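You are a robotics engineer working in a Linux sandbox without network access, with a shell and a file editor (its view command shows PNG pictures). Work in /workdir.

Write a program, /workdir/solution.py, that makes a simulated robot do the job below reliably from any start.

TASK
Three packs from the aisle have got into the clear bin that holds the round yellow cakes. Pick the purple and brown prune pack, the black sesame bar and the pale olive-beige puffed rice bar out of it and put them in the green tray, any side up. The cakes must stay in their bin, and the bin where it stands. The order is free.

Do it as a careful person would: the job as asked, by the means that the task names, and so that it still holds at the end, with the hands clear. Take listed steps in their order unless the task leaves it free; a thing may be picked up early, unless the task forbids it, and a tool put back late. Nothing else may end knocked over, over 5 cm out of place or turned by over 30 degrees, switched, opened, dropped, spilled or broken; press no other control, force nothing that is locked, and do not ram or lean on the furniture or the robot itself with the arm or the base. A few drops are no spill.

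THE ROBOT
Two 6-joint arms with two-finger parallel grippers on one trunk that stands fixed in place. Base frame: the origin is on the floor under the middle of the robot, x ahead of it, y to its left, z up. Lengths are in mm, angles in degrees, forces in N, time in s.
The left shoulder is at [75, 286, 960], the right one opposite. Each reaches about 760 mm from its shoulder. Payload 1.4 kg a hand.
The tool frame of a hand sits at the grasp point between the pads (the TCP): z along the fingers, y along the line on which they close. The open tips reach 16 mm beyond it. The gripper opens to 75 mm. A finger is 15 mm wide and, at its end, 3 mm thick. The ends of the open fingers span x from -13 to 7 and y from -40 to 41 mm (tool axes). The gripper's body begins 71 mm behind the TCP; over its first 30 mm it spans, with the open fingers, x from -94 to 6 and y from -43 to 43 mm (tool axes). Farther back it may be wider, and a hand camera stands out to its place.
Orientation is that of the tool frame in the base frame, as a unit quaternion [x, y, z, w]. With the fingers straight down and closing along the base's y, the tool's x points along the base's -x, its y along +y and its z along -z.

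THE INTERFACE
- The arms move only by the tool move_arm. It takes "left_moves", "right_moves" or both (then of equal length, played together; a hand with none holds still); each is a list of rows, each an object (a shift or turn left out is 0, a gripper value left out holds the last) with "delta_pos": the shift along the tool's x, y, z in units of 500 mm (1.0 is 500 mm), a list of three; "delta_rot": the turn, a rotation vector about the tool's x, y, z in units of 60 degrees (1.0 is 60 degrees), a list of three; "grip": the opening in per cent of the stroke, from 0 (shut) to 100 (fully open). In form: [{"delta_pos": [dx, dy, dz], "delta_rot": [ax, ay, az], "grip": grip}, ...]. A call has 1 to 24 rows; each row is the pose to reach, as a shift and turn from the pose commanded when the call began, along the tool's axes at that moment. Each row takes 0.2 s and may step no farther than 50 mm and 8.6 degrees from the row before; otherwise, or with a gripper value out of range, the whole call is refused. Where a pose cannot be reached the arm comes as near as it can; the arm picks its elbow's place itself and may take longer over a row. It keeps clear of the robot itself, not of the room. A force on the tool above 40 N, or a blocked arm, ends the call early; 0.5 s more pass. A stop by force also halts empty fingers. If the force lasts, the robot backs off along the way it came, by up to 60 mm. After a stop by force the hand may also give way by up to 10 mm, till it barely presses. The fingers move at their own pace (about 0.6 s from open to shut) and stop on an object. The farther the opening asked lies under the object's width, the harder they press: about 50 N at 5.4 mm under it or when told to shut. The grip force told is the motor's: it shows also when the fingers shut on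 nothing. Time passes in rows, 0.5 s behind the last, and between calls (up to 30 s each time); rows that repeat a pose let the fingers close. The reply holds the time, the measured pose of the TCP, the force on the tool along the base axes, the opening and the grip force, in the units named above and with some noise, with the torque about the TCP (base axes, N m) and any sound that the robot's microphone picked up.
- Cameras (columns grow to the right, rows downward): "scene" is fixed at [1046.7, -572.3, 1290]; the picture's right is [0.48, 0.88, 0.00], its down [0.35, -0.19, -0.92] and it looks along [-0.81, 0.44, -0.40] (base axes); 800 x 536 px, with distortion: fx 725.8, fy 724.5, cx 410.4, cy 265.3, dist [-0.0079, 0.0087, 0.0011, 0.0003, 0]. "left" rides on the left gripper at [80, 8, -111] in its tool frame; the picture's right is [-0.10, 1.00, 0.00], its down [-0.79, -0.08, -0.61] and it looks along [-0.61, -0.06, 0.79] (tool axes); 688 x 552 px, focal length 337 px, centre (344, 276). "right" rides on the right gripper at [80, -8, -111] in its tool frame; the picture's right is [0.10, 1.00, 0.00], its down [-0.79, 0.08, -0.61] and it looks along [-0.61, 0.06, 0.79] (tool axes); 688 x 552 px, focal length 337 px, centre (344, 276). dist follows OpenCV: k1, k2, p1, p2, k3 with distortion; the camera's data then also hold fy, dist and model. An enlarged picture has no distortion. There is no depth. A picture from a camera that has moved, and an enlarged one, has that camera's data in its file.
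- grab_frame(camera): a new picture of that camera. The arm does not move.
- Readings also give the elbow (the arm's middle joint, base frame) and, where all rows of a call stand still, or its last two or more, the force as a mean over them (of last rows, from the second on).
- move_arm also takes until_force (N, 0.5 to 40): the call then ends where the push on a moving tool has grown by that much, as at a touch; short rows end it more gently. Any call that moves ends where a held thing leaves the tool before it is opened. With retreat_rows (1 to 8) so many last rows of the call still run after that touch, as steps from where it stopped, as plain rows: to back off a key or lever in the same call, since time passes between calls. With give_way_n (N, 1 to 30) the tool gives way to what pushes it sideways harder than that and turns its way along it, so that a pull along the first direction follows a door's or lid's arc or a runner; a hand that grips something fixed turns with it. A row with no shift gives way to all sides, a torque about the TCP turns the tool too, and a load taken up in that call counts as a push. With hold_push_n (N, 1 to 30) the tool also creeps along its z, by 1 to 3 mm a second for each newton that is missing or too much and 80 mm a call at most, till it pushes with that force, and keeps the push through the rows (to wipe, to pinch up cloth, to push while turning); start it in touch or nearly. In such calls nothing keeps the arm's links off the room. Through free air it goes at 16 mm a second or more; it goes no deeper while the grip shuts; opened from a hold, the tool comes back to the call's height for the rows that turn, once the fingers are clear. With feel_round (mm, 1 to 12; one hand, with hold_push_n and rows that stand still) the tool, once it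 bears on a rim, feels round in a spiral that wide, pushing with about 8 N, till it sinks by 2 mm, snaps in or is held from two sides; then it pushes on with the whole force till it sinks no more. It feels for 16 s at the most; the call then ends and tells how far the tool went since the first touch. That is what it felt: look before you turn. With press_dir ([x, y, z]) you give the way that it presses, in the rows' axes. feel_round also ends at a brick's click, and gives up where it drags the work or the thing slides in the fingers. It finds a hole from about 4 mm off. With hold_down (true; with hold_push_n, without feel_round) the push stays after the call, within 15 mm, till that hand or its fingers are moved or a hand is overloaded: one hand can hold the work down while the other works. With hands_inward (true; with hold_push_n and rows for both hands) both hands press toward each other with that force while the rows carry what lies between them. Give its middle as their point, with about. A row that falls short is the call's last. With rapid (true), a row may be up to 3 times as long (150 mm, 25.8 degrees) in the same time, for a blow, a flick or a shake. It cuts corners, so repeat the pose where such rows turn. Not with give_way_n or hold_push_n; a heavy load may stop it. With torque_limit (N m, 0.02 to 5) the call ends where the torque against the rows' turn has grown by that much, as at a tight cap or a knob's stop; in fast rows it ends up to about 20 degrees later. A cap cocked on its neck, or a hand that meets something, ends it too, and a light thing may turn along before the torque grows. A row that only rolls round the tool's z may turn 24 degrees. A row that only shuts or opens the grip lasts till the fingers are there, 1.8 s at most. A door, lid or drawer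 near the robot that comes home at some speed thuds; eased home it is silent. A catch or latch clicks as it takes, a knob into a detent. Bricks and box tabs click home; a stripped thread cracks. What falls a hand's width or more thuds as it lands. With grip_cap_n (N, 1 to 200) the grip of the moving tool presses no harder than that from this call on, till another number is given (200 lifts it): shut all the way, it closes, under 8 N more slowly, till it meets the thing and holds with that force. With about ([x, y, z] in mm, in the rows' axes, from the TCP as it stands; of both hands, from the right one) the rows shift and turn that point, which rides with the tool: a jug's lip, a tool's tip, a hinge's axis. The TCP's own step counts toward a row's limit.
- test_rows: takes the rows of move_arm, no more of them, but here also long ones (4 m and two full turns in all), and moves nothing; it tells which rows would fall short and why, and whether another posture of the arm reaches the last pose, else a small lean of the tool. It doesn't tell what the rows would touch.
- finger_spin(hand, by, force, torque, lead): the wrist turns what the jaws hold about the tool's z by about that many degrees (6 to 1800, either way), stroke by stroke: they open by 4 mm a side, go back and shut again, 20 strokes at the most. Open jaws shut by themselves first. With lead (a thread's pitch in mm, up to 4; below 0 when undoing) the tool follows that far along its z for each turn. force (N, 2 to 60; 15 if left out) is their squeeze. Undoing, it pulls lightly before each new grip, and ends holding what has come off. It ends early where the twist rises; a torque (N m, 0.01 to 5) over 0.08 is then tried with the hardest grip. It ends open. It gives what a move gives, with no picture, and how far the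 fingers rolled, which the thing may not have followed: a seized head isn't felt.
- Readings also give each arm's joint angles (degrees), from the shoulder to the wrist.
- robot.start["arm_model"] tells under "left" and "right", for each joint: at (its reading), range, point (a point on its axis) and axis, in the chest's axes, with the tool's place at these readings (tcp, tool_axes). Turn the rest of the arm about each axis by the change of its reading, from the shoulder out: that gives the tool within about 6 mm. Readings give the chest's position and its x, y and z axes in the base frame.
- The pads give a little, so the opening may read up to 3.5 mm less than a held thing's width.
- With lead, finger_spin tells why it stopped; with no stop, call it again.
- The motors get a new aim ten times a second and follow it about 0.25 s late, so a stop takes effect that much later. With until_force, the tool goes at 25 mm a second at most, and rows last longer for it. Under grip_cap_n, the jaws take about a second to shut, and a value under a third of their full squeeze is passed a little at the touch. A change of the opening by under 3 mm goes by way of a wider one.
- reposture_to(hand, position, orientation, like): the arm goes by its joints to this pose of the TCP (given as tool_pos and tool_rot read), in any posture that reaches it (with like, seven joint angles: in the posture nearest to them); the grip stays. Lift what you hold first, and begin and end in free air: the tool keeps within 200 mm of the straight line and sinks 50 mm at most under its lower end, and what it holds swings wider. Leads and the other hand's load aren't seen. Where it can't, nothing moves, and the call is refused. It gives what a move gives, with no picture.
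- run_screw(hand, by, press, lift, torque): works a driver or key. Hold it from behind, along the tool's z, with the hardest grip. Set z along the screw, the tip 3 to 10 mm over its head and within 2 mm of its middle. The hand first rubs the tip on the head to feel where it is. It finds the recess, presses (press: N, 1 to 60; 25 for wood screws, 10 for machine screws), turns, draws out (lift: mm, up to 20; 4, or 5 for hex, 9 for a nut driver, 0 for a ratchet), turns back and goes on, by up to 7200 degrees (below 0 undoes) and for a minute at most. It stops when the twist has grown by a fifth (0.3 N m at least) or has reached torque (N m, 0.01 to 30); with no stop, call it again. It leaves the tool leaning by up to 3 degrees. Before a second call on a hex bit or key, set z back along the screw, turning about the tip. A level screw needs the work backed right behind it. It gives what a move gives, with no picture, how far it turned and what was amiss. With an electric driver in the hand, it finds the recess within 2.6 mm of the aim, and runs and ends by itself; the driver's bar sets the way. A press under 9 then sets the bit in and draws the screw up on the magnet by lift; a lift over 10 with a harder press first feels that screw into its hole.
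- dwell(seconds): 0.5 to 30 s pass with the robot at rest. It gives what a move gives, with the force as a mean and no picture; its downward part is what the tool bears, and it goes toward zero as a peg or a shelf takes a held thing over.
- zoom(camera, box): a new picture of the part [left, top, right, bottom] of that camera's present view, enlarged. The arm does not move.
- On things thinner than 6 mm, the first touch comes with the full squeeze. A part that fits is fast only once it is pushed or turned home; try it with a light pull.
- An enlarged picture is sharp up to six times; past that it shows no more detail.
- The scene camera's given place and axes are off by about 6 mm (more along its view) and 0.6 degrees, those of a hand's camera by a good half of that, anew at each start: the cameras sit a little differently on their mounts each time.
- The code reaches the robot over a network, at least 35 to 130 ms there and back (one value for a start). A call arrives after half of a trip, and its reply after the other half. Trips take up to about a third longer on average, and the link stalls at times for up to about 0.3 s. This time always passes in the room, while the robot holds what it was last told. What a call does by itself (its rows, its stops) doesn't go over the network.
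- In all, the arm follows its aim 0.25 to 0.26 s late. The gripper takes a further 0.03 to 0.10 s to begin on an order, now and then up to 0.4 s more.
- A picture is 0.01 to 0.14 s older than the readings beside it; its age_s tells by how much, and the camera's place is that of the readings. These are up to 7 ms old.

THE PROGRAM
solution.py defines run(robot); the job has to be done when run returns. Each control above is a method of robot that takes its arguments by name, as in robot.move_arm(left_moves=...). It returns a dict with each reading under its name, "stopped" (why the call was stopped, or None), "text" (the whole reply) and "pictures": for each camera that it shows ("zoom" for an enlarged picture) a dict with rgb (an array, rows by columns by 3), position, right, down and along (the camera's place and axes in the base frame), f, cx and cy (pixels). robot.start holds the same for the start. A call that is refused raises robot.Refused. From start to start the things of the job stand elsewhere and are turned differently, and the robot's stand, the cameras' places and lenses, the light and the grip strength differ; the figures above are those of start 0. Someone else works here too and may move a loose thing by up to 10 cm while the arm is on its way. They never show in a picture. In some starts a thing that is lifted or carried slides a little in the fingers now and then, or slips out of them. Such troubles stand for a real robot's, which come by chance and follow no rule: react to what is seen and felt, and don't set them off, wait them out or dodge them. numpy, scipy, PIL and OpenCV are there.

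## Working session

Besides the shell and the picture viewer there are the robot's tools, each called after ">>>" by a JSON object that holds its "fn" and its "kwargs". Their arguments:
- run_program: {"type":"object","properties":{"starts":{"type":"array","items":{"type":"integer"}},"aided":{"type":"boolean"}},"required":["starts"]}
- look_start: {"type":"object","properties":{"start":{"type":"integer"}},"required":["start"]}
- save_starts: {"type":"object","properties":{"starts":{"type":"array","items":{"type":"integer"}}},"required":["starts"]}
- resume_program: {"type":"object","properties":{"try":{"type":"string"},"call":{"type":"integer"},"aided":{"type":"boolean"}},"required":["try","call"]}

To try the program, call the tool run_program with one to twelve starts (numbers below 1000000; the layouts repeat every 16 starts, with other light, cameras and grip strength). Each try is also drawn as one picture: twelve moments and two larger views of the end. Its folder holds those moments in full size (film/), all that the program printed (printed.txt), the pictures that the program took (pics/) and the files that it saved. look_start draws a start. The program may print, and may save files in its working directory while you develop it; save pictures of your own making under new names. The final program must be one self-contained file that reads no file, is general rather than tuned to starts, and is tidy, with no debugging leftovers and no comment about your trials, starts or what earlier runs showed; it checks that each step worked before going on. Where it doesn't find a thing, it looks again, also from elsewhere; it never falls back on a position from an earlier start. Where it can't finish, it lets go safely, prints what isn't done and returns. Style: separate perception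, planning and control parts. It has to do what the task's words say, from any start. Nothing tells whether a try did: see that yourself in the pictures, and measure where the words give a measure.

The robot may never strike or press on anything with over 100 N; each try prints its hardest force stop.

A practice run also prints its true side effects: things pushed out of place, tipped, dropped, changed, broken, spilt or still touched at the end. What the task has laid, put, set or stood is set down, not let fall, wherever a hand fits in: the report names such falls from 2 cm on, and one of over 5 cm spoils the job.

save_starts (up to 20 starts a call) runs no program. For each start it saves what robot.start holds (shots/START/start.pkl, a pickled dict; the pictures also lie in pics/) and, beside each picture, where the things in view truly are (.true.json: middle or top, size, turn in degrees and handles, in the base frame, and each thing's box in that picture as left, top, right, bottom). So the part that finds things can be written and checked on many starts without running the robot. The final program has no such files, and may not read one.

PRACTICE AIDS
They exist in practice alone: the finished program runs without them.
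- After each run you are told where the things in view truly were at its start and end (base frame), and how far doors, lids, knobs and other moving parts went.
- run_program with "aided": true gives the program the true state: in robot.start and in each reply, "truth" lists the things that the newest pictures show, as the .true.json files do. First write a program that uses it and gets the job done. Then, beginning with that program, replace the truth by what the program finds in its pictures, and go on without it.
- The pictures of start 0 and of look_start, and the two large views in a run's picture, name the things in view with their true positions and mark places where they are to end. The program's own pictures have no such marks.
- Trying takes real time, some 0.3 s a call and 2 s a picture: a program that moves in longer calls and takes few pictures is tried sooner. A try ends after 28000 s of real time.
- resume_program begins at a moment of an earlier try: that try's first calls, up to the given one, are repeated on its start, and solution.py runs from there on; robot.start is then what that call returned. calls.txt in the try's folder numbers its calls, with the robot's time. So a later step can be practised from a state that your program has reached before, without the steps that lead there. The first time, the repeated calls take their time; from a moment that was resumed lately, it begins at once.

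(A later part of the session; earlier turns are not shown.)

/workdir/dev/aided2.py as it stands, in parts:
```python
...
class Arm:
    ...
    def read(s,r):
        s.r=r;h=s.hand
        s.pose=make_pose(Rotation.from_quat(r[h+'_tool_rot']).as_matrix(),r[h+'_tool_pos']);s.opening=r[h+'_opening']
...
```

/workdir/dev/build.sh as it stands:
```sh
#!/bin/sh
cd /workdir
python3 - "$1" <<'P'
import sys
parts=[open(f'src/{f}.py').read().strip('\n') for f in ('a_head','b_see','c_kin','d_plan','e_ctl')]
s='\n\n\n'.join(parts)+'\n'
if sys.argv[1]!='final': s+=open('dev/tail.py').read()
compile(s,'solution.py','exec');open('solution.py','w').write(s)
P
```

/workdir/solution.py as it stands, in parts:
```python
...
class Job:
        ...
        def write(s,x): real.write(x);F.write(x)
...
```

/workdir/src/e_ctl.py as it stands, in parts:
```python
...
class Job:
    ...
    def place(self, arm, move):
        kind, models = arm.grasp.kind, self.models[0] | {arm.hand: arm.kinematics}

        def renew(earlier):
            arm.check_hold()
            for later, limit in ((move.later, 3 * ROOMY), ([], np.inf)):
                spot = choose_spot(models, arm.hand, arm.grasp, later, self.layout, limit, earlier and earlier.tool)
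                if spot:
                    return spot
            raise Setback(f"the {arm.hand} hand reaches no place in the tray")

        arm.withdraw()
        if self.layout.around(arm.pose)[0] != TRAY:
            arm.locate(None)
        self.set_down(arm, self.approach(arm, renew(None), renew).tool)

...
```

>>> {"fn": "run_program", "kwargs": {"starts": [44,45,46,47,48,49,50,51,52,53,54,55]}}

```text
start 44: the program ran to its end; ended at 363 s after 199 calls; force stops 0; side effects: none; picture: runs/017_start44/film.png
truly, at the start (base frame, mm): prune pack middle [565.0, -210.0, 815.0], turned -90.0 degrees; returns tray middle [482.0, 157.0, 815.0], turned -55.0 degrees; sesame bar middle [569.0, -106.0, 814.0], turned -90.0 degrees; puffed rice bar middle [465.0, -115.0, 818.0], turned -90.0 degrees; egg cake pack middle [460.0, -220.0, 819.0], turned 0.0 degrees; egg yolk cake bin middle [549.0, -160.0, 862.0], turned -90.0 degrees
truly, at the end (base frame, mm): prune pack middle [505.0, 217.0, 816.0]; returns tray middle [484.0, 161.0, 815.0], turned -55.0 degrees; sesame bar middle [447.0, 177.0, 813.0]; puffed rice bar middle [489.0, 86.0, 815.0]; egg cake pack middle [460.0, -220.0, 819.0], turned 0.0 degrees; egg yolk cake bin middle [549.0, -160.0, 862.0], turned -90.0 degrees; matcha wafer pack middle [685.0, 381.0, 830.0], turned -89.0 degrees; matcha wafer pack middle [706.0, 374.0, 869.0], turned -96.0 degrees; bayberry sachet middle [716.0, -351.0, 880.0], turned 61.0 degrees
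t=363 calls=199 looks=32

start 45: the program ran to its end; ended at 417 s after 229 calls; force stops 0; side effects: none; picture: runs/017_start45/film.png
truly, at the start (base frame, mm): prune pack middle [515.0, -210.0, 815.0], turned -90.0 degrees; returns tray middle [449.0, 204.0, 815.0], turned 7.0 degrees; sesame bar middle [519.0, -106.0, 814.0], turned -90.0 degrees; puffed rice bar middle [415.0, -115.0, 818.0], turned -90.0 degrees; egg yolk cake bin middle [499.0, -160.0, 862.0], turned -90.0 degrees; egg cake pack middle [410.0, -220.0, 819.0], turned 0.0 degrees; ginger biscuit pack middle [639.0, 34.0, 834.0], turned -91.0 degrees; ginger biscuit pack middle [656.0, 139.0, 878.0], turned -88.0 degrees; ginger biscuit pack middle [641.0, 140.0, 833.0], turned -91.0 degrees; bayberry sachet middle [640.0, -462.0, 849.0], turned 173.0 degrees; egg cake pack middle [610.0, -130.0, 819.0], turned -90.0 degrees
truly, at the end (base frame, mm): prune pack middle [421.0, 181.0, 814.0]; returns tray middle [451.0, 211.0, 815.0], turned 6.0 degrees; sesame bar middle [516.0, 190.0, 815.0]; puffed rice bar middle [425.0, 248.0, 818.0]; egg cake pack middle [410.0, -220.0, 819.0], turned 0.0 degrees; egg yolk cake bin middle [499.0, -160.0, 862.0], turned -90.0 degrees; matcha wafer pack middle [635.0, 381.0, 830.0], turned -89.0 degrees; matcha wafer pack middle [656.0, 374.0, 869.0], turned -96.0 degrees; bayberry sachet middle [640.0, -462.0, 849.0], turned 173.0 degrees; bayberry sachet middle [666.0, -351.0, 880.0], turned 61.0 degrees; matcha wafer pack middle [640.0, 275.0, 831.0], turned -89.0 degrees; bayberry sachet middle [663.0, -366.0, 846.0], turned -149.0 degrees; bayberry sachet middle [689.0, -334.0, 897.0], turned -92.0 degrees; matcha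 wafer pack middle [671.0, 381.0, 831.0], turned -89.0 degrees; bayberry sachet middle [669.0, -348.0, 813.0], turned 68.0 degrees; matcha wafer pack middle [674.0, 274.0, 831.0], turned -89.0 degrees
t=417 calls=229 looks=39

start 46: the program ran to its end; ended at 373 s after 197 calls; force stops 0; side effects: none; picture: runs/017_start46/film.png
truly, at the start (base frame, mm): prune pack middle [515.0, -210.0, 815.0], turned -90.0 degrees; returns tray middle [447.0, 142.0, 815.0], turned -36.0 degrees; sesame bar middle [519.0, -106.0, 814.0], turned -90.0 degrees; puffed rice bar middle [415.0, -115.0, 818.0], turned -90.0 degrees; egg cake pack middle [410.0, -220.0, 819.0], turned 0.0 degrees; matcha wafer pack middle [640.0, 275.0, 831.0], turned -89.0 degrees; matcha wafer pack middle [656.0, 374.0, 869.0], turned -96.0 degrees; matcha wafer pack middle [635.0, 381.0, 830.0], turned -89.0 degrees; ginger biscuit pack middle [656.0, 139.0, 878.0], turned -88.0 degrees; matcha wafer pack middle [674.0, 274.0, 831.0], turned -89.0 degrees; ginger biscuit pack middle [641.0, 140.0, 833.0], turned -91.0 degrees; matcha wafer pack middle [705.0, 283.0, 870.0], turned -61.0 degrees; bayberry sachet middle [640.0, -462.0, 849.0], turned 173.0 degrees
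truly, at the end (base frame, mm): prune pack middle [490.0, 191.0, 816.0]; returns tray middle [451.0, 147.0, 815.0], turned -36.0 degrees; sesame bar middle [465.0, 117.0, 814.0]; puffed rice bar middle [389.0, 152.0, 816.0]; egg cake pack middle [410.0, -220.0, 819.0], turned 0.0 degrees; egg yolk cake bin middle [499.0, -160.0, 862.0], turned -90.0 degrees; matcha wafer pack middle [635.0, 381.0, 830.0], turned -89.0 degrees; matcha wafer pack middle [656.0, 374.0, 869.0], turned -96.0 degrees; bayberry sachet middle [666.0, -351.0, 880.0], turned 61.0 degrees; bayberry sachet middle [663.0, -366.0, 846.0], turned -149.0 degrees; matcha wafer pack middle [640.0, 275.0, 831.0], turned -89.0 degrees; bayberry sachet middle [689.0, -334.0, 897.0], turned -92.0 degrees; matcha wafer pack middle [671.0, 381.0, 831.0], turned -89.0 degrees; bayberry sachet middle [669.0, -348.0, 813.0], turned 68.0 degrees; bayberry sachet middle [701.0, -349.0, 858.0], turned 82.0 degrees; top middle bench drawer middle [536.0, -470.0, 657.0], slid to 0.0 (shut 0.0, open 400.0)
truly, parts that move: top middle bench drawer slides from 0 (shut) to 400 (open) mm: 0 at the start, 0 to 0 on the way, 0 at the end
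t=373 calls=197 looks=32

start 47: the program ran to its end; ended at 291 s after 148 calls; force stops 0; side effects: none; picture: runs/017_start47/film.png
truly, at the start (base frame, mm): prune pack middle [515.0, -160.0, 815.0], turned -90.0 degrees; returns tray middle [448.0, 141.0, 815.0], turned 162.0 degrees; sesame bar middle [519.0, -56.0, 814.0], turned -90.0 degrees; puffed rice bar middle [415.0, -65.0, 818.0], turned -90.0 degrees; egg cake pack middle [410.0, -170.0, 819.0], turned 0.0 degrees; egg yolk cake bin middle [499.0, -110.0, 862.0], turned -90.0 degrees; egg cake pack middle [610.0, -80.0, 819.0], turned -90.0 degrees; bayberry sachet middle [666.0, -301.0, 880.0], turned 61.0 degrees; ginger biscuit pack middle [639.0, 84.0, 834.0], turned -91.0 degrees; bayberry sachet middle [689.0, -284.0, 897.0], turned -92.0 degrees; bayberry sachet middle [663.0, -316.0, 846.0], turned -149.0 degrees; ginger biscuit pack middle [656.0, 189.0, 878.0], turned -88.0 degrees; ginger biscuit pack middle [641.0, 190.0, 833.0], turned -91.0 degrees
truly, at the end (base frame, mm): prune pack middle [427.0, 183.0, 815.0]; returns tray middle [448.0, 139.0, 815.0], turned 162.0 degrees; sesame bar middle [403.0, 112.0, 816.0]; puffed rice bar middle [499.0, 112.0, 818.0]; egg cake pack middle [410.0, -170.0, 819.0], turned 0.0 degrees; egg yolk cake bin middle [499.0, -110.0, 862.0], turned -90.0 degrees; bayberry sachet middle [640.0, -412.0, 849.0], turned 173.0 degrees; matcha wafer pack middle [635.0, 431.0, 830.0], turned -89.0 degrees; matcha wafer pack middle [656.0, 424.0, 869.0], turned -96.0 degrees; matcha wafer pack middle [640.0, 325.0, 831.0], turned -89.0 degrees; bayberry sachet middle [666.0, -301.0, 880.0], turned 61.0 degrees; bayberry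 sachet middle [653.0, -417.0, 825.0], turned -91.0 degrees; bayberry sachet middle [663.0, -316.0, 846.0], turned -149.0 degrees; bayberry sachet middle [689.0, -284.0, 897.0], turned -92.0 degrees; matcha wafer pack middle [671.0, 431.0, 831.0], turned -89.0 degrees; matcha wafer pack middle [674.0, 324.0, 831.0], turned -89.0 degrees
truly, parts that move: top middle bench drawer slides from 0 (shut) to 400 (open) mm: 0 at the start, 0 to 0 on the way, 0 at the end
t=291 calls=148 looks=26

start 48: the program ran to its end; ended at 306 s after 147 calls; force stops 0; side effects: none; picture: runs/017_start48/film.png
truly, at the start (base frame, mm): prune pack middle [565.0, -210.0, 815.0], turned -90.0 degrees; returns tray middle [456.0, 112.0, 815.0], turned 76.0 degrees; sesame bar middle [569.0, -106.0, 814.0], turned -90.0 degrees; puffed rice bar middle [465.0, -115.0, 818.0], turned -90.0 degrees; egg cake pack middle [460.0, -220.0, 819.0], turned 0.0 degrees; egg yolk cake bin middle [549.0, -160.0, 862.0], turned -90.0 degrees
truly, at the end (base frame, mm): prune pack middle [425.0, 59.0, 816.0]; returns tray middle [458.0, 113.0, 815.0], turned 76.0 degrees; sesame bar middle [480.0, 112.0, 816.0]; puffed rice bar middle [455.0, 175.0, 817.0]; egg cake pack middle [460.0, -220.0, 819.0], turned 0.0 degrees; egg yolk cake bin middle [549.0, -160.0, 862.0], turned -90.0 degrees; matcha wafer pack middle [685.0, 381.0, 830.0], turned -89.0 degrees; matcha wafer pack middle [706.0, 374.0, 869.0], turned -96.0 degrees; bayberry sachet middle [716.0, -351.0, 880.0], turned 61.0 degrees; matcha wafer pack middle [690.0, 275.0, 831.0], turned -89.0 degrees
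truly, parts that move: top left bench drawer slides from 0 (shut) to 400 (open) mm: 0 at the start, 0 to 0 on the way, 0 at the end
t=306 calls=147 looks=25

start 49: the program ran to its end; ended at 320 s after 156 calls; force stops 0; side effects: none; picture: runs/017_start49/film.png
truly, at the start (base frame, mm): prune pack middle [515.0, -210.0, 815.0], turned -90.0 degrees; returns tray middle [401.0, 153.0, 815.0], turned 0.0 degrees; sesame bar middle [519.0, -106.0, 814.0], turned -90.0 degrees; puffed rice bar middle [415.0, -115.0, 818.0], turned -90.0 degrees; egg cake pack middle [410.0, -220.0, 819.0], turned 0.0 degrees; egg yolk cake bin middle [499.0, -160.0, 862.0], turned -90.0 degrees; ginger biscuit pack middle [639.0, 34.0, 834.0], turned -91.0 degrees; ginger biscuit pack middle [656.0, 139.0, 878.0], turned -88.0 degrees; ginger biscuit pack middle [641.0, 140.0, 833.0], turned -91.0 degrees; bayberry sachet middle [640.0, -462.0, 849.0], turned 173.0 degrees; egg cake pack middle [610.0, -130.0, 819.0], turned -90.0 degrees
truly, at the end (base frame, mm): prune pack middle [346.0, 131.0, 815.0]; returns tray middle [404.0, 154.0, 815.0], turned 0.0 degrees; sesame bar middle [446.0, 206.0, 815.0]; puffed rice bar middle [435.0, 123.0, 816.0]; egg cake pack middle [410.0, -220.0, 819.0], turned 0.0 degrees; egg yolk cake bin middle [499.0, -160.0, 862.0], turned -90.0 degrees; matcha wafer pack middle [635.0, 381.0, 830.0], turned -89.0 degrees; matcha wafer pack middle [656.0, 374.0, 869.0], turned -96.0 degrees; bayberry sachet middle [640.0, -462.0, 849.0], turned 173.0 degrees; bayberry sachet middle [666.0, -351.0, 880.0], turned 61.0 degrees; matcha wafer pack middle [640.0, 275.0, 831.0], turned -89.0 degrees; bayberry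 sachet middle [663.0, -366.0, 846.0], turned -149.0 degrees; bayberry sachet middle [689.0, -334.0, 897.0], turned -92.0 degrees; bayberry sachet middle [653.0, -467.0, 825.0], turned -91.0 degrees; matcha wafer pack middle [671.0, 381.0, 831.0], turned -89.0 degrees; bayberry sachet middle [669.0, -348.0, 813.0], turned 68.0 degrees
t=320 calls=156 looks=27

start 50: the program ran to its end; ended at 362 s after 194 calls; force stops 0; side effects: none; picture: runs/017_start50/film.png
truly, at the start (base frame, mm): prune pack middle [565.0, -210.0, 815.0], turned -90.0 degrees; returns tray middle [485.0, 160.0, 815.0], turned -94.0 degrees; sesame bar middle [569.0, -106.0, 814.0], turned -90.0 degrees; puffed rice bar middle [465.0, -115.0, 818.0], turned -90.0 degrees; egg cake pack middle [460.0, -220.0, 819.0], turned 0.0 degrees; egg yolk cake bin middle [549.0, -160.0, 862.0], turned -90.0 degrees
truly, at the end (base frame, mm): prune pack middle [459.0, 113.0, 816.0]; returns tray middle [483.0, 159.0, 815.0], turned -93.0 degrees; sesame bar middle [450.0, 201.0, 815.0]; puffed rice bar middle [536.0, 191.0, 816.0]; egg cake pack middle [460.0, -220.0, 819.0], turned 0.0 degrees; egg yolk cake bin middle [549.0, -160.0, 862.0], turned -90.0 degrees; matcha wafer pack middle [685.0, 381.0, 830.0], turned -89.0 degrees; matcha wafer pack middle [706.0, 374.0, 869.0], turned -96.0 degrees; bayberry sachet middle [690.0, -462.0, 849.0], turned 173.0 degrees; bayberry sachet middle [716.0, -351.0, 880.0], turned 61.0 degrees
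truly, parts that move: top left bench drawer slides from 0 (shut) to 400 (open) mm: 0 at the start, 0 to 0 on the way, 0 at the end
t=362 calls=194 looks=32

start 51: the program ran to its end; ended at 298 s after 157 calls; force stops 0; side effects: none; picture: runs/017_start51/film.png
truly, at the start (base frame, mm): prune pack middle [515.0, -160.0, 815.0], turned -90.0 degrees; returns tray middle [424.0, 196.0, 815.0], turned -70.0 degrees; sesame bar middle [519.0, -56.0, 814.0], turned -90.0 degrees; puffed rice bar middle [415.0, -65.0, 818.0], turned -90.0 degrees; egg yolk cake bin middle [499.0, -110.0, 862.0], turned -90.0 degrees; egg cake pack middle [410.0, -170.0, 819.0], turned 0.0 degrees; ginger biscuit pack middle [639.0, 84.0, 834.0], turned -91.0 degrees; ginger biscuit pack middle [656.0, 189.0, 878.0], turned -88.0 degrees; egg cake pack middle [610.0, -80.0, 819.0], turned -90.0 degrees; bayberry sachet middle [640.0, -412.0, 849.0], turned 173.0 degrees; ginger biscuit pack middle [641.0, 190.0, 833.0], turned -91.0 degrees; bayberry sachet middle [653.0, -417.0, 825.0], turned -91.0 degrees; ginger biscuit pack middle [685.0, 83.0, 834.0], turned -91.0 degrees
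truly, at the end (base frame, mm): prune pack middle [465.0, 170.0, 816.0]; returns tray middle [418.0, 192.0, 815.0], turned -71.0 degrees; sesame bar middle [391.0, 148.0, 814.0]; puffed rice bar middle [378.0, 234.0, 816.0]; egg cake pack middle [410.0, -170.0, 819.0], turned 0.0 degrees; egg yolk cake bin middle [499.0, -110.0, 862.0], turned -90.0 degrees; bayberry sachet middle [640.0, -412.0, 849.0], turned 173.0 degrees; matcha wafer pack middle [635.0, 431.0, 830.0], turned -89.0 degrees; matcha wafer pack middle [640.0, 325.0, 831.0], turned -89.0 degrees; matcha wafer pack middle [656.0, 424.0, 869.0], turned -96.0 degrees; bayberry sachet middle [666.0, -301.0, 880.0], turned 61.0 degrees; bayberry sachet middle [653.0, -417.0, 825.0], turned -91.0 degrees; bayberry sachet middle [663.0, -316.0, 846.0], turned -149.0 degrees; matcha wafer pack middle [671.0, 431.0, 831.0], turned -89.0 degrees; matcha wafer pack middle [674.0, 324.0, 831.0], turned -89.0 degrees; bayberry sachet middle [689.0, -284.0, 897.0], turned -92.0 degrees
truly, parts that move: top left bench drawer slides from 0 (shut) to 400 (open) mm: 0 at the start, 0 to 0 on the way, 0 at the end
t=298 calls=157 looks=26

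start 52: the program ran to its end; ended at 267 s after 145 calls; force stops 0; side effects: none; picture: runs/017_start52/film.png
truly, at the start (base frame, mm): prune pack middle [515.0, -210.0, 815.0], turned -90.0 degrees; returns tray middle [429.0, 147.0, 815.0], turned -150.0 degrees; sesame bar middle [519.0, -106.0, 814.0], turned -90.0 degrees; puffed rice bar middle [415.0, -115.0, 818.0], turned -90.0 degrees; egg cake pack middle [410.0, -220.0, 819.0], turned 0.0 degrees; egg yolk cake bin middle [499.0, -160.0, 862.0], turned -90.0 degrees; ginger biscuit pack middle [656.0, 139.0, 878.0], turned -88.0 degrees; ginger biscuit pack middle [639.0, 34.0, 834.0], turned -91.0 degrees; ginger biscuit pack middle [641.0, 140.0, 833.0], turned -91.0 degrees; bayberry sachet middle [640.0, -462.0, 849.0], turned 173.0 degrees
truly, at the end (base frame, mm): prune pack middle [499.0, 175.0, 816.0]; returns tray middle [429.0, 147.0, 815.0], turned -150.0 degrees; sesame bar middle [435.0, 134.0, 814.0]; puffed rice bar middle [361.0, 139.0, 816.0]; egg cake pack middle [410.0, -220.0, 819.0], turned 0.0 degrees; egg yolk cake bin middle [499.0, -160.0, 862.0], turned -90.0 degrees; matcha wafer pack middle [635.0, 381.0, 830.0], turned -89.0 degrees; matcha wafer pack middle [656.0, 374.0, 869.0], turned -96.0 degrees; bayberry sachet middle [666.0, -351.0, 880.0], turned 61.0 degrees; matcha wafer pack middle [640.0, 275.0, 831.0], turned -89.0 degrees; bayberry sachet middle [663.0, -366.0, 846.0], turned -149.0 degrees; bayberry sachet middle [689.0, -334.0, 897.0], turned -92.0 degrees; bayberry sachet middle [653.0, -467.0, 825.0], turned -91.0 degrees; matcha wafer pack middle [671.0, 381.0, 831.0], turned -89.0 degrees; bayberry sachet middle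 [669.0, -348.0, 813.0], turned 68.0 degrees; matcha wafer pack middle [674.0, 274.0, 831.0], turned -89.0 degrees
t=267 calls=145 looks=25

start 53: the program ran to its end; ended at 285 s after 145 calls; force stops 0; side effects: none; picture: runs/017_start53/film.png
truly, at the start (base frame, mm): prune pack middle [515.0, -160.0, 815.0], turned -90.0 degrees; returns tray middle [437.0, 153.0, 815.0], turned -165.0 degrees; sesame bar middle [519.0, -56.0, 814.0], turned -90.0 degrees; puffed rice bar middle [415.0, -65.0, 818.0], turned -90.0 degrees; egg cake pack middle [410.0, -170.0, 819.0], turned 0.0 degrees; egg yolk cake bin middle [499.0, -110.0, 862.0], turned -90.0 degrees; egg cake pack middle [610.0, -80.0, 819.0], turned -90.0 degrees; ginger biscuit pack middle [639.0, 84.0, 834.0], turned -91.0 degrees; bayberry sachet middle [666.0, -301.0, 880.0], turned 61.0 degrees; ginger biscuit pack middle [656.0, 189.0, 878.0], turned -88.0 degrees; ginger biscuit pack middle [641.0, 190.0, 833.0], turned -91.0 degrees; bayberry sachet middle [689.0, -284.0, 897.0], turned -92.0 degrees; bayberry sachet middle [663.0, -316.0, 846.0], turned -149.0 degrees
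truly, at the end (base frame, mm): prune pack middle [416.0, 108.0, 815.0]; returns tray middle [437.0, 149.0, 815.0], turned -164.0 degrees; sesame bar middle [394.0, 175.0, 815.0]; puffed rice bar middle [483.0, 191.0, 816.0]; egg cake pack middle [410.0, -170.0, 819.0], turned 0.0 degrees; egg yolk cake bin middle [499.0, -110.0, 862.0], turned -90.0 degrees; bayberry sachet middle [640.0, -412.0, 849.0], turned 173.0 degrees; matcha wafer pack middle [635.0, 431.0, 830.0], turned -89.0 degrees; matcha wafer pack middle [656.0, 424.0, 869.0], turned -96.0 degrees; matcha wafer pack middle [640.0, 325.0, 831.0], turned -89.0 degrees; bayberry sachet middle [666.0, -301.0, 880.0], turned 61.0 degrees; bayberry sachet middle [653.0, -417.0, 825.0], turned -91.0 degrees; bayberry sachet middle [663.0, -316.0, 846.0], turned -149.0 degrees; matcha wafer pack middle [671.0, 431.0, 831.0], turned -89.0 degrees; bayberry sachet middle [689.0, -284.0, 897.0], turned -92.0 degrees; matcha wafer pack middle [674.0, 324.0, 831.0], turned -89.0 degrees
t=285 calls=145 looks=26

start 54: the program ran to its end; ended at 352 s after 189 calls; force stops 0; side effects: none; picture: runs/017_start54/film.png
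truly, at the start (base frame, mm): prune pack middle [565.0, -160.0, 815.0], turned -90.0 degrees; returns tray middle [517.0, 148.0, 815.0], turned 103.0 degrees; sesame bar middle [569.0, -56.0, 814.0], turned -90.0 degrees; puffed rice bar middle [465.0, -65.0, 818.0], turned -90.0 degrees; egg cake pack middle [460.0, -170.0, 819.0], turned 0.0 degrees; egg yolk cake bin middle [549.0, -110.0, 862.0], turned -90.0 degrees
truly, at the end (base frame, mm): prune pack middle [513.0, 116.0, 814.0]; returns tray middle [520.0, 150.0, 815.0], turned 103.0 degrees; sesame bar middle [583.0, 128.0, 816.0]; puffed rice bar middle [521.0, 212.0, 818.0]; egg cake pack middle [460.0, -170.0, 819.0], turned 0.0 degrees; egg yolk cake bin middle [549.0, -110.0, 862.0], turned -90.0 degrees; bayberry sachet middle [690.0, -412.0, 849.0], turned 173.0 degrees; matcha wafer pack middle [685.0, 431.0, 830.0], turned -89.0 degrees; matcha wafer pack middle [706.0, 424.0, 869.0], turned -96.0 degrees; matcha wafer pack middle [690.0, 325.0, 831.0], turned -89.0 degrees
truly, parts that move: top left bench drawer slides from 0 (shut) to 400 (open) mm: 0 at the start, 0 to 0 on the way, 0 at the end
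t=352 calls=189 looks=32

start 55: the program ran to its end; ended at 390 s after 206 calls; force stops 0; side effects: none; picture: runs/017_start55/film.png
truly, at the start (base frame, mm): prune pack middle [565.0, -210.0, 815.0], turned -90.0 degrees; returns tray middle [499.0, 125.0, 815.0], turned 126.0 degrees; sesame bar middle [569.0, -106.0, 814.0], turned -90.0 degrees; puffed rice bar middle [465.0, -115.0, 818.0], turned -90.0 degrees; egg cake pack middle [460.0, -220.0, 819.0], turned 0.0 degrees; egg yolk cake bin middle [549.0, -160.0, 862.0], turned -90.0 degrees
truly, at the end (base frame, mm): prune pack middle [509.0, 176.0, 816.0]; returns tray middle [497.0, 128.0, 815.0], turned 126.0 degrees; sesame bar middle [452.0, 134.0, 816.0]; puffed rice bar middle [502.0, 61.0, 816.0]; egg cake pack middle [460.0, -220.0, 819.0], turned 0.0 degrees; egg yolk cake bin middle [549.0, -160.0, 862.0], turned -90.0 degrees; matcha wafer pack middle [685.0, 381.0, 830.0], turned -89.0 degrees; matcha wafer pack middle [706.0, 374.0, 869.0], turned -96.0 degrees; bayberry sachet middle [716.0, -351.0, 880.0], turned 61.0 degrees
Setback: the prune pack is not where it was
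t=390 calls=206 looks=38
```

```bash
cd /workdir && export OMP_NUM_THREADS=1 OPENBLAS_NUM_THREADS=1 && grep -c '!!' runs/017_*/out.txt; grep -h '!!' runs/017_*/out.txt | sort | uniq -c | head -20; grep -c UNSIGHTED runs/017_*/out.txt; cat dev/ends.py; python3 dev/ends.py 017; ls -la pics/m.jpg
```

```text
runs/017_start44/out.txt:0
runs/017_start45/out.txt:0
runs/017_start46/out.txt:0
runs/017_start47/out.txt:0
runs/017_start48/out.txt:0
runs/017_start49/out.txt:0
runs/017_start50/out.txt:0
runs/017_start51/out.txt:0
runs/017_start52/out.txt:0
runs/017_start53/out.txt:0
runs/017_start54/out.txt:0
runs/017_start55/out.txt:0
runs/017_start44/out.txt:0
runs/017_start45/out.txt:0
runs/017_start46/out.txt:1
runs/017_start47/out.txt:0
runs/017_start48/out.txt:1
runs/017_start49/out.txt:0
runs/017_start50/out.txt:0
runs/017_start51/out.txt:0
runs/017_start52/out.txt:0
runs/017_start53/out.txt:0
runs/017_start54/out.txt:0
runs/017_start55/out.txt:0
__name__='x';exec(open('dev/show.py').read())
ims=[];lab=[]
for d in sorted(glob.glob(f'runs/{sys.argv[1]}_*')):
    ims.append(overlay(load(d[5:])[0][-1]));lab.append(d[5:])
cv2.imwrite('pics/m.jpg',montage(ims,4,400,lab))
-rw-r--r-- 1 agent agent 582102 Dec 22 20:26 pics/m.jpg
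```

View /workdir/pics/m.jpg

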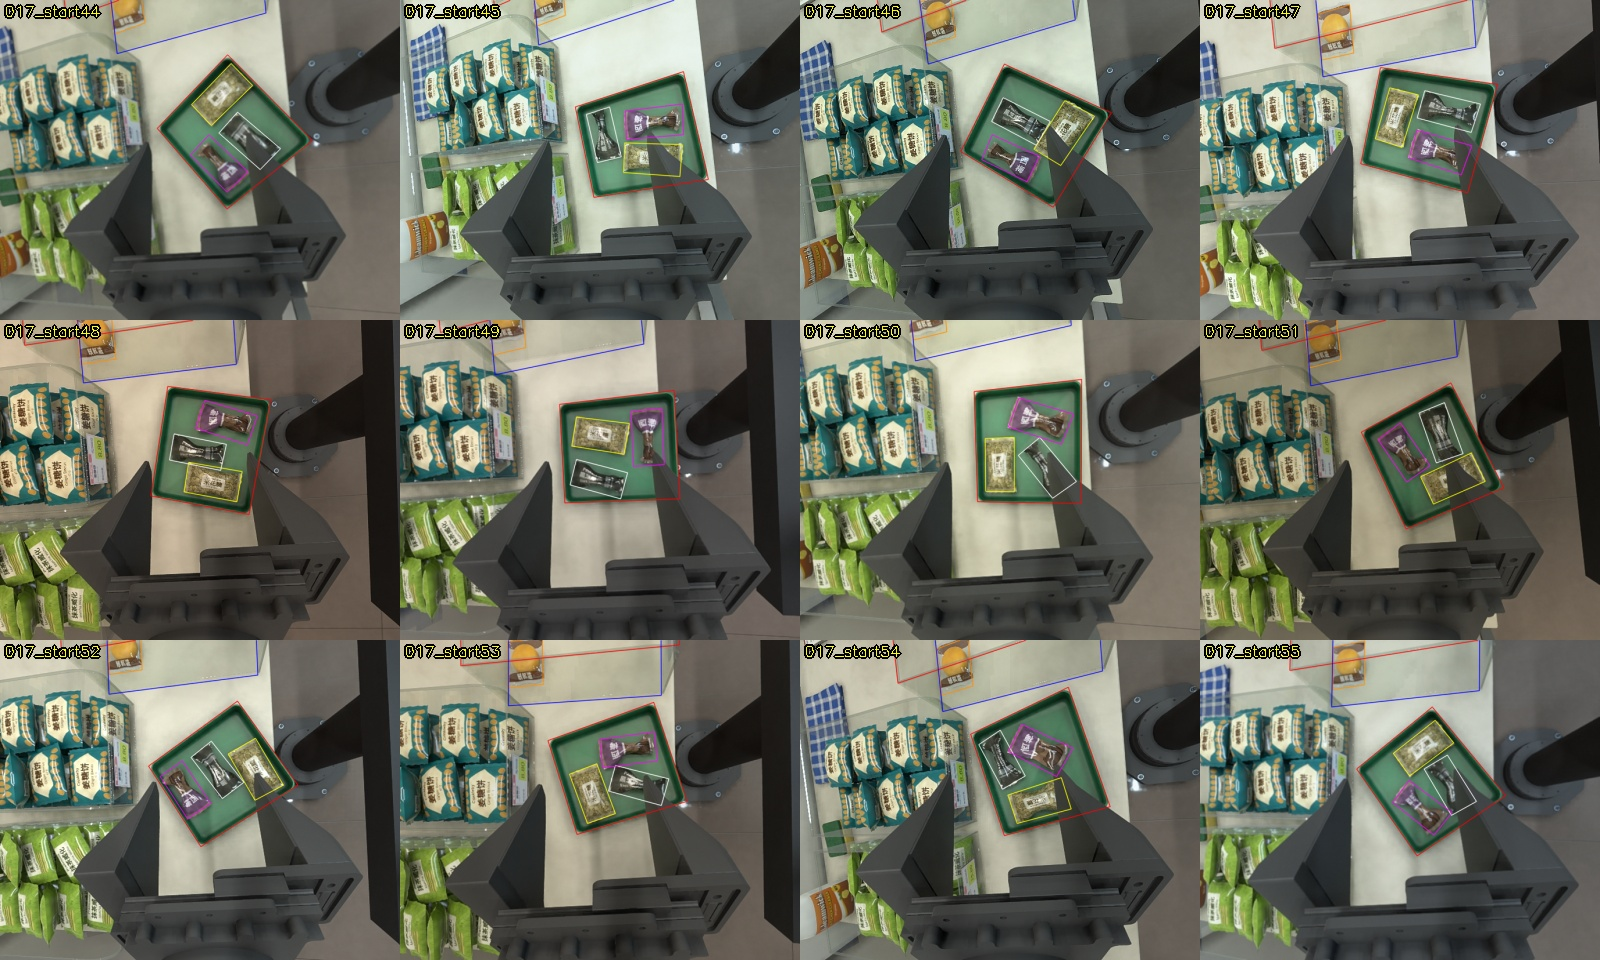

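```bash
cd /workdir && for d in runs/017_*; do echo -n "$d: "; grep -E "^MOVE|pinch" $d/out.txt | sed -E 's/MOVE (left|right) (...).*/\2/; s/.*op ([0-9.]+).*/\1 |/' | tr '\n' ' '; echo; done; grep -n "grip" dev/aided1.py dev/aided2.py dev/explore1.py | head -20; ls runs | sed 's/_.*//' | uniq -c; grep -h "grip_cap" runs/00[1-6]*/calls.txt | sed -E 's/.*(grip_cap_n[^,}]*).*/\1/' | sort | uniq -c
```

```text
runs/017_start44: puf 21.8 | puf 24.6 | ses 8.0 | pru 11.8 | 
runs/017_start45: ses 12.9 | ses 7.2 | puf 25.4 | puf 28.0 | pru 14.7 | 
runs/017_start46: puf 26.7 | puf 24.0 | ses 12.1 | pru 8.6 | 
runs/017_start47: puf 25.2 | ses 12.6 | pru 11.5 | 
runs/017_start48: puf 26.4 | ses 12.6 | pru 12.5 | 
runs/017_start49: puf 26.6 | ses 11.7 | pru 11.1 | 
runs/017_start50: puf 23.8 | puf 25.2 | ses 11.0 | pru 6.3 | 
runs/017_start51: puf 22.3 | ses 13.0 | pru 8.4 | 
runs/017_start52: puf 26.6 | ses 6.8 | pru 7.8 | 
runs/017_start53: puf 25.8 | ses 15.2 | pru 15.4 | 
runs/017_start54: ses 9.1 | ses 6.0 | puf 22.7 | pru 2.8 | 
runs/017_start55: puf 26.6 | puf 21.6 | ses 14.8 | pru pru 15.2 | 
dev/aided1.py:16:                for r in rows:r['grip']=100*opening/STROKE
dev/aided1.py:19:            print(f"{r['t']:.1f}",s.hand[0],tag,s.pose[:3,3],'err',s.pose[:3,3]-s.cmd[:3,3],'f',r[s.hand+'_ft_force'],'op',s.opening,r[s.hand+'_grip_force'],r['stopped'] or '',extra or '')
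dev/aided2.py:16:                for r in rows:r['grip']=100*opening/STROKE
dev/aided2.py:19:            print(f"{r['t']:.1f}",s.hand[0],tag,s.pose[:3,3],'err',s.pose[:3,3]-s.cmd[:3,3],'f',r[s.hand+'_ft_force'],'op',s.opening,r[s.hand+'_grip_force'],r['stopped'] or '',extra or '')
dev/explore1.py:10:    a.go([420,-170,1020],tool_axes(190,-12),grip=0);shot('a0')
dev/explore1.py:11:    a.go([b[0]-60,b[1]+20,1030],tool_axes(90,25,-20),grip=100);shot('c',('right','scene'))
dev/explore1.py:21:    a.go([b[0]-60,b[1]-20,1030],tool_axes(-90,25,25),grip=100);shot('c2',('right','scene'))
      1 002
      2 003
      1 004
      1 005
      4 006
      8 007
      3 008
      2 009
      4 010
      2 011
      8 012
      8 013
      8 014
     12 015
      8 016
     12 017
```

View /workdir/runs/017_start55/film.png

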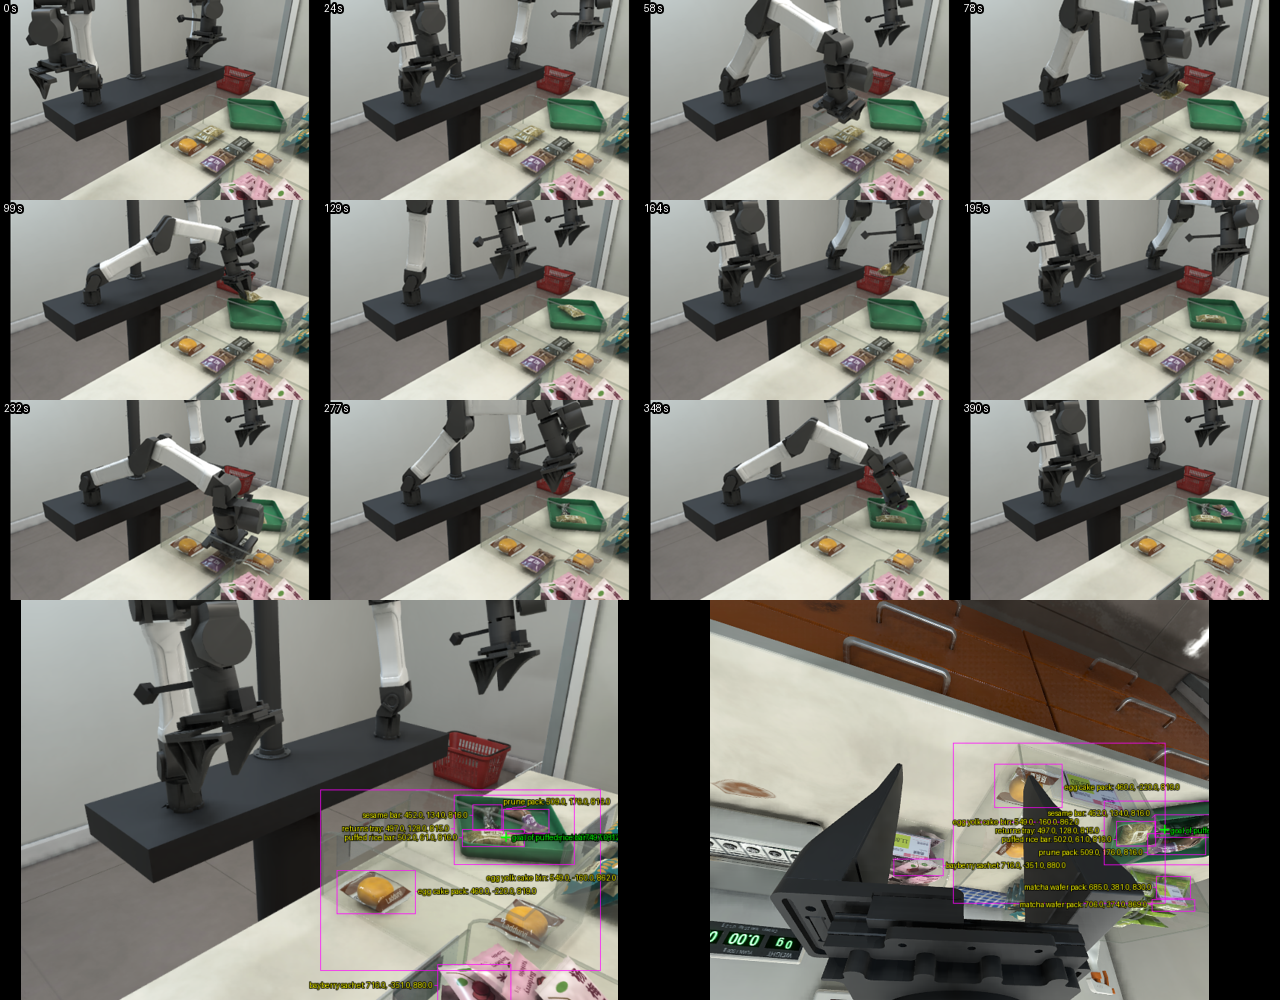

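```bash
cd /workdir && python3 - <<'P'
p='src/e_ctl.py';s=open(p).read()
old="        kind, models = arm.grasp.kind, self.models[0] | {arm.hand: arm.kinematics}\n"
assert old in s
s=s.replace(old,"        models = self.models[0] | {arm.hand: arm.kinematics}\n")
open(p,'w').write(s)
P
sh dev/build.sh final && tail -12 solution.py && md5sum solution.py && cp solution.py dev/final_v1.py
```

```text
                self.clear_off(arm)


def run(robot):
    job = Job(robot)
    for step in (job.run, job.empty_hands, *(arm.park for arm in job.arms.values())):
        try:
            step()
        except (Setback, robot.Refused) as setback:
            print(f"Stopped: {setback}")
    for kind in job.unfinished():
        print(f"Not done: the {kind} has not been seen lying in the tray.")
cc8d4d992105ccc088041b723f2c64f6  solution.py
```

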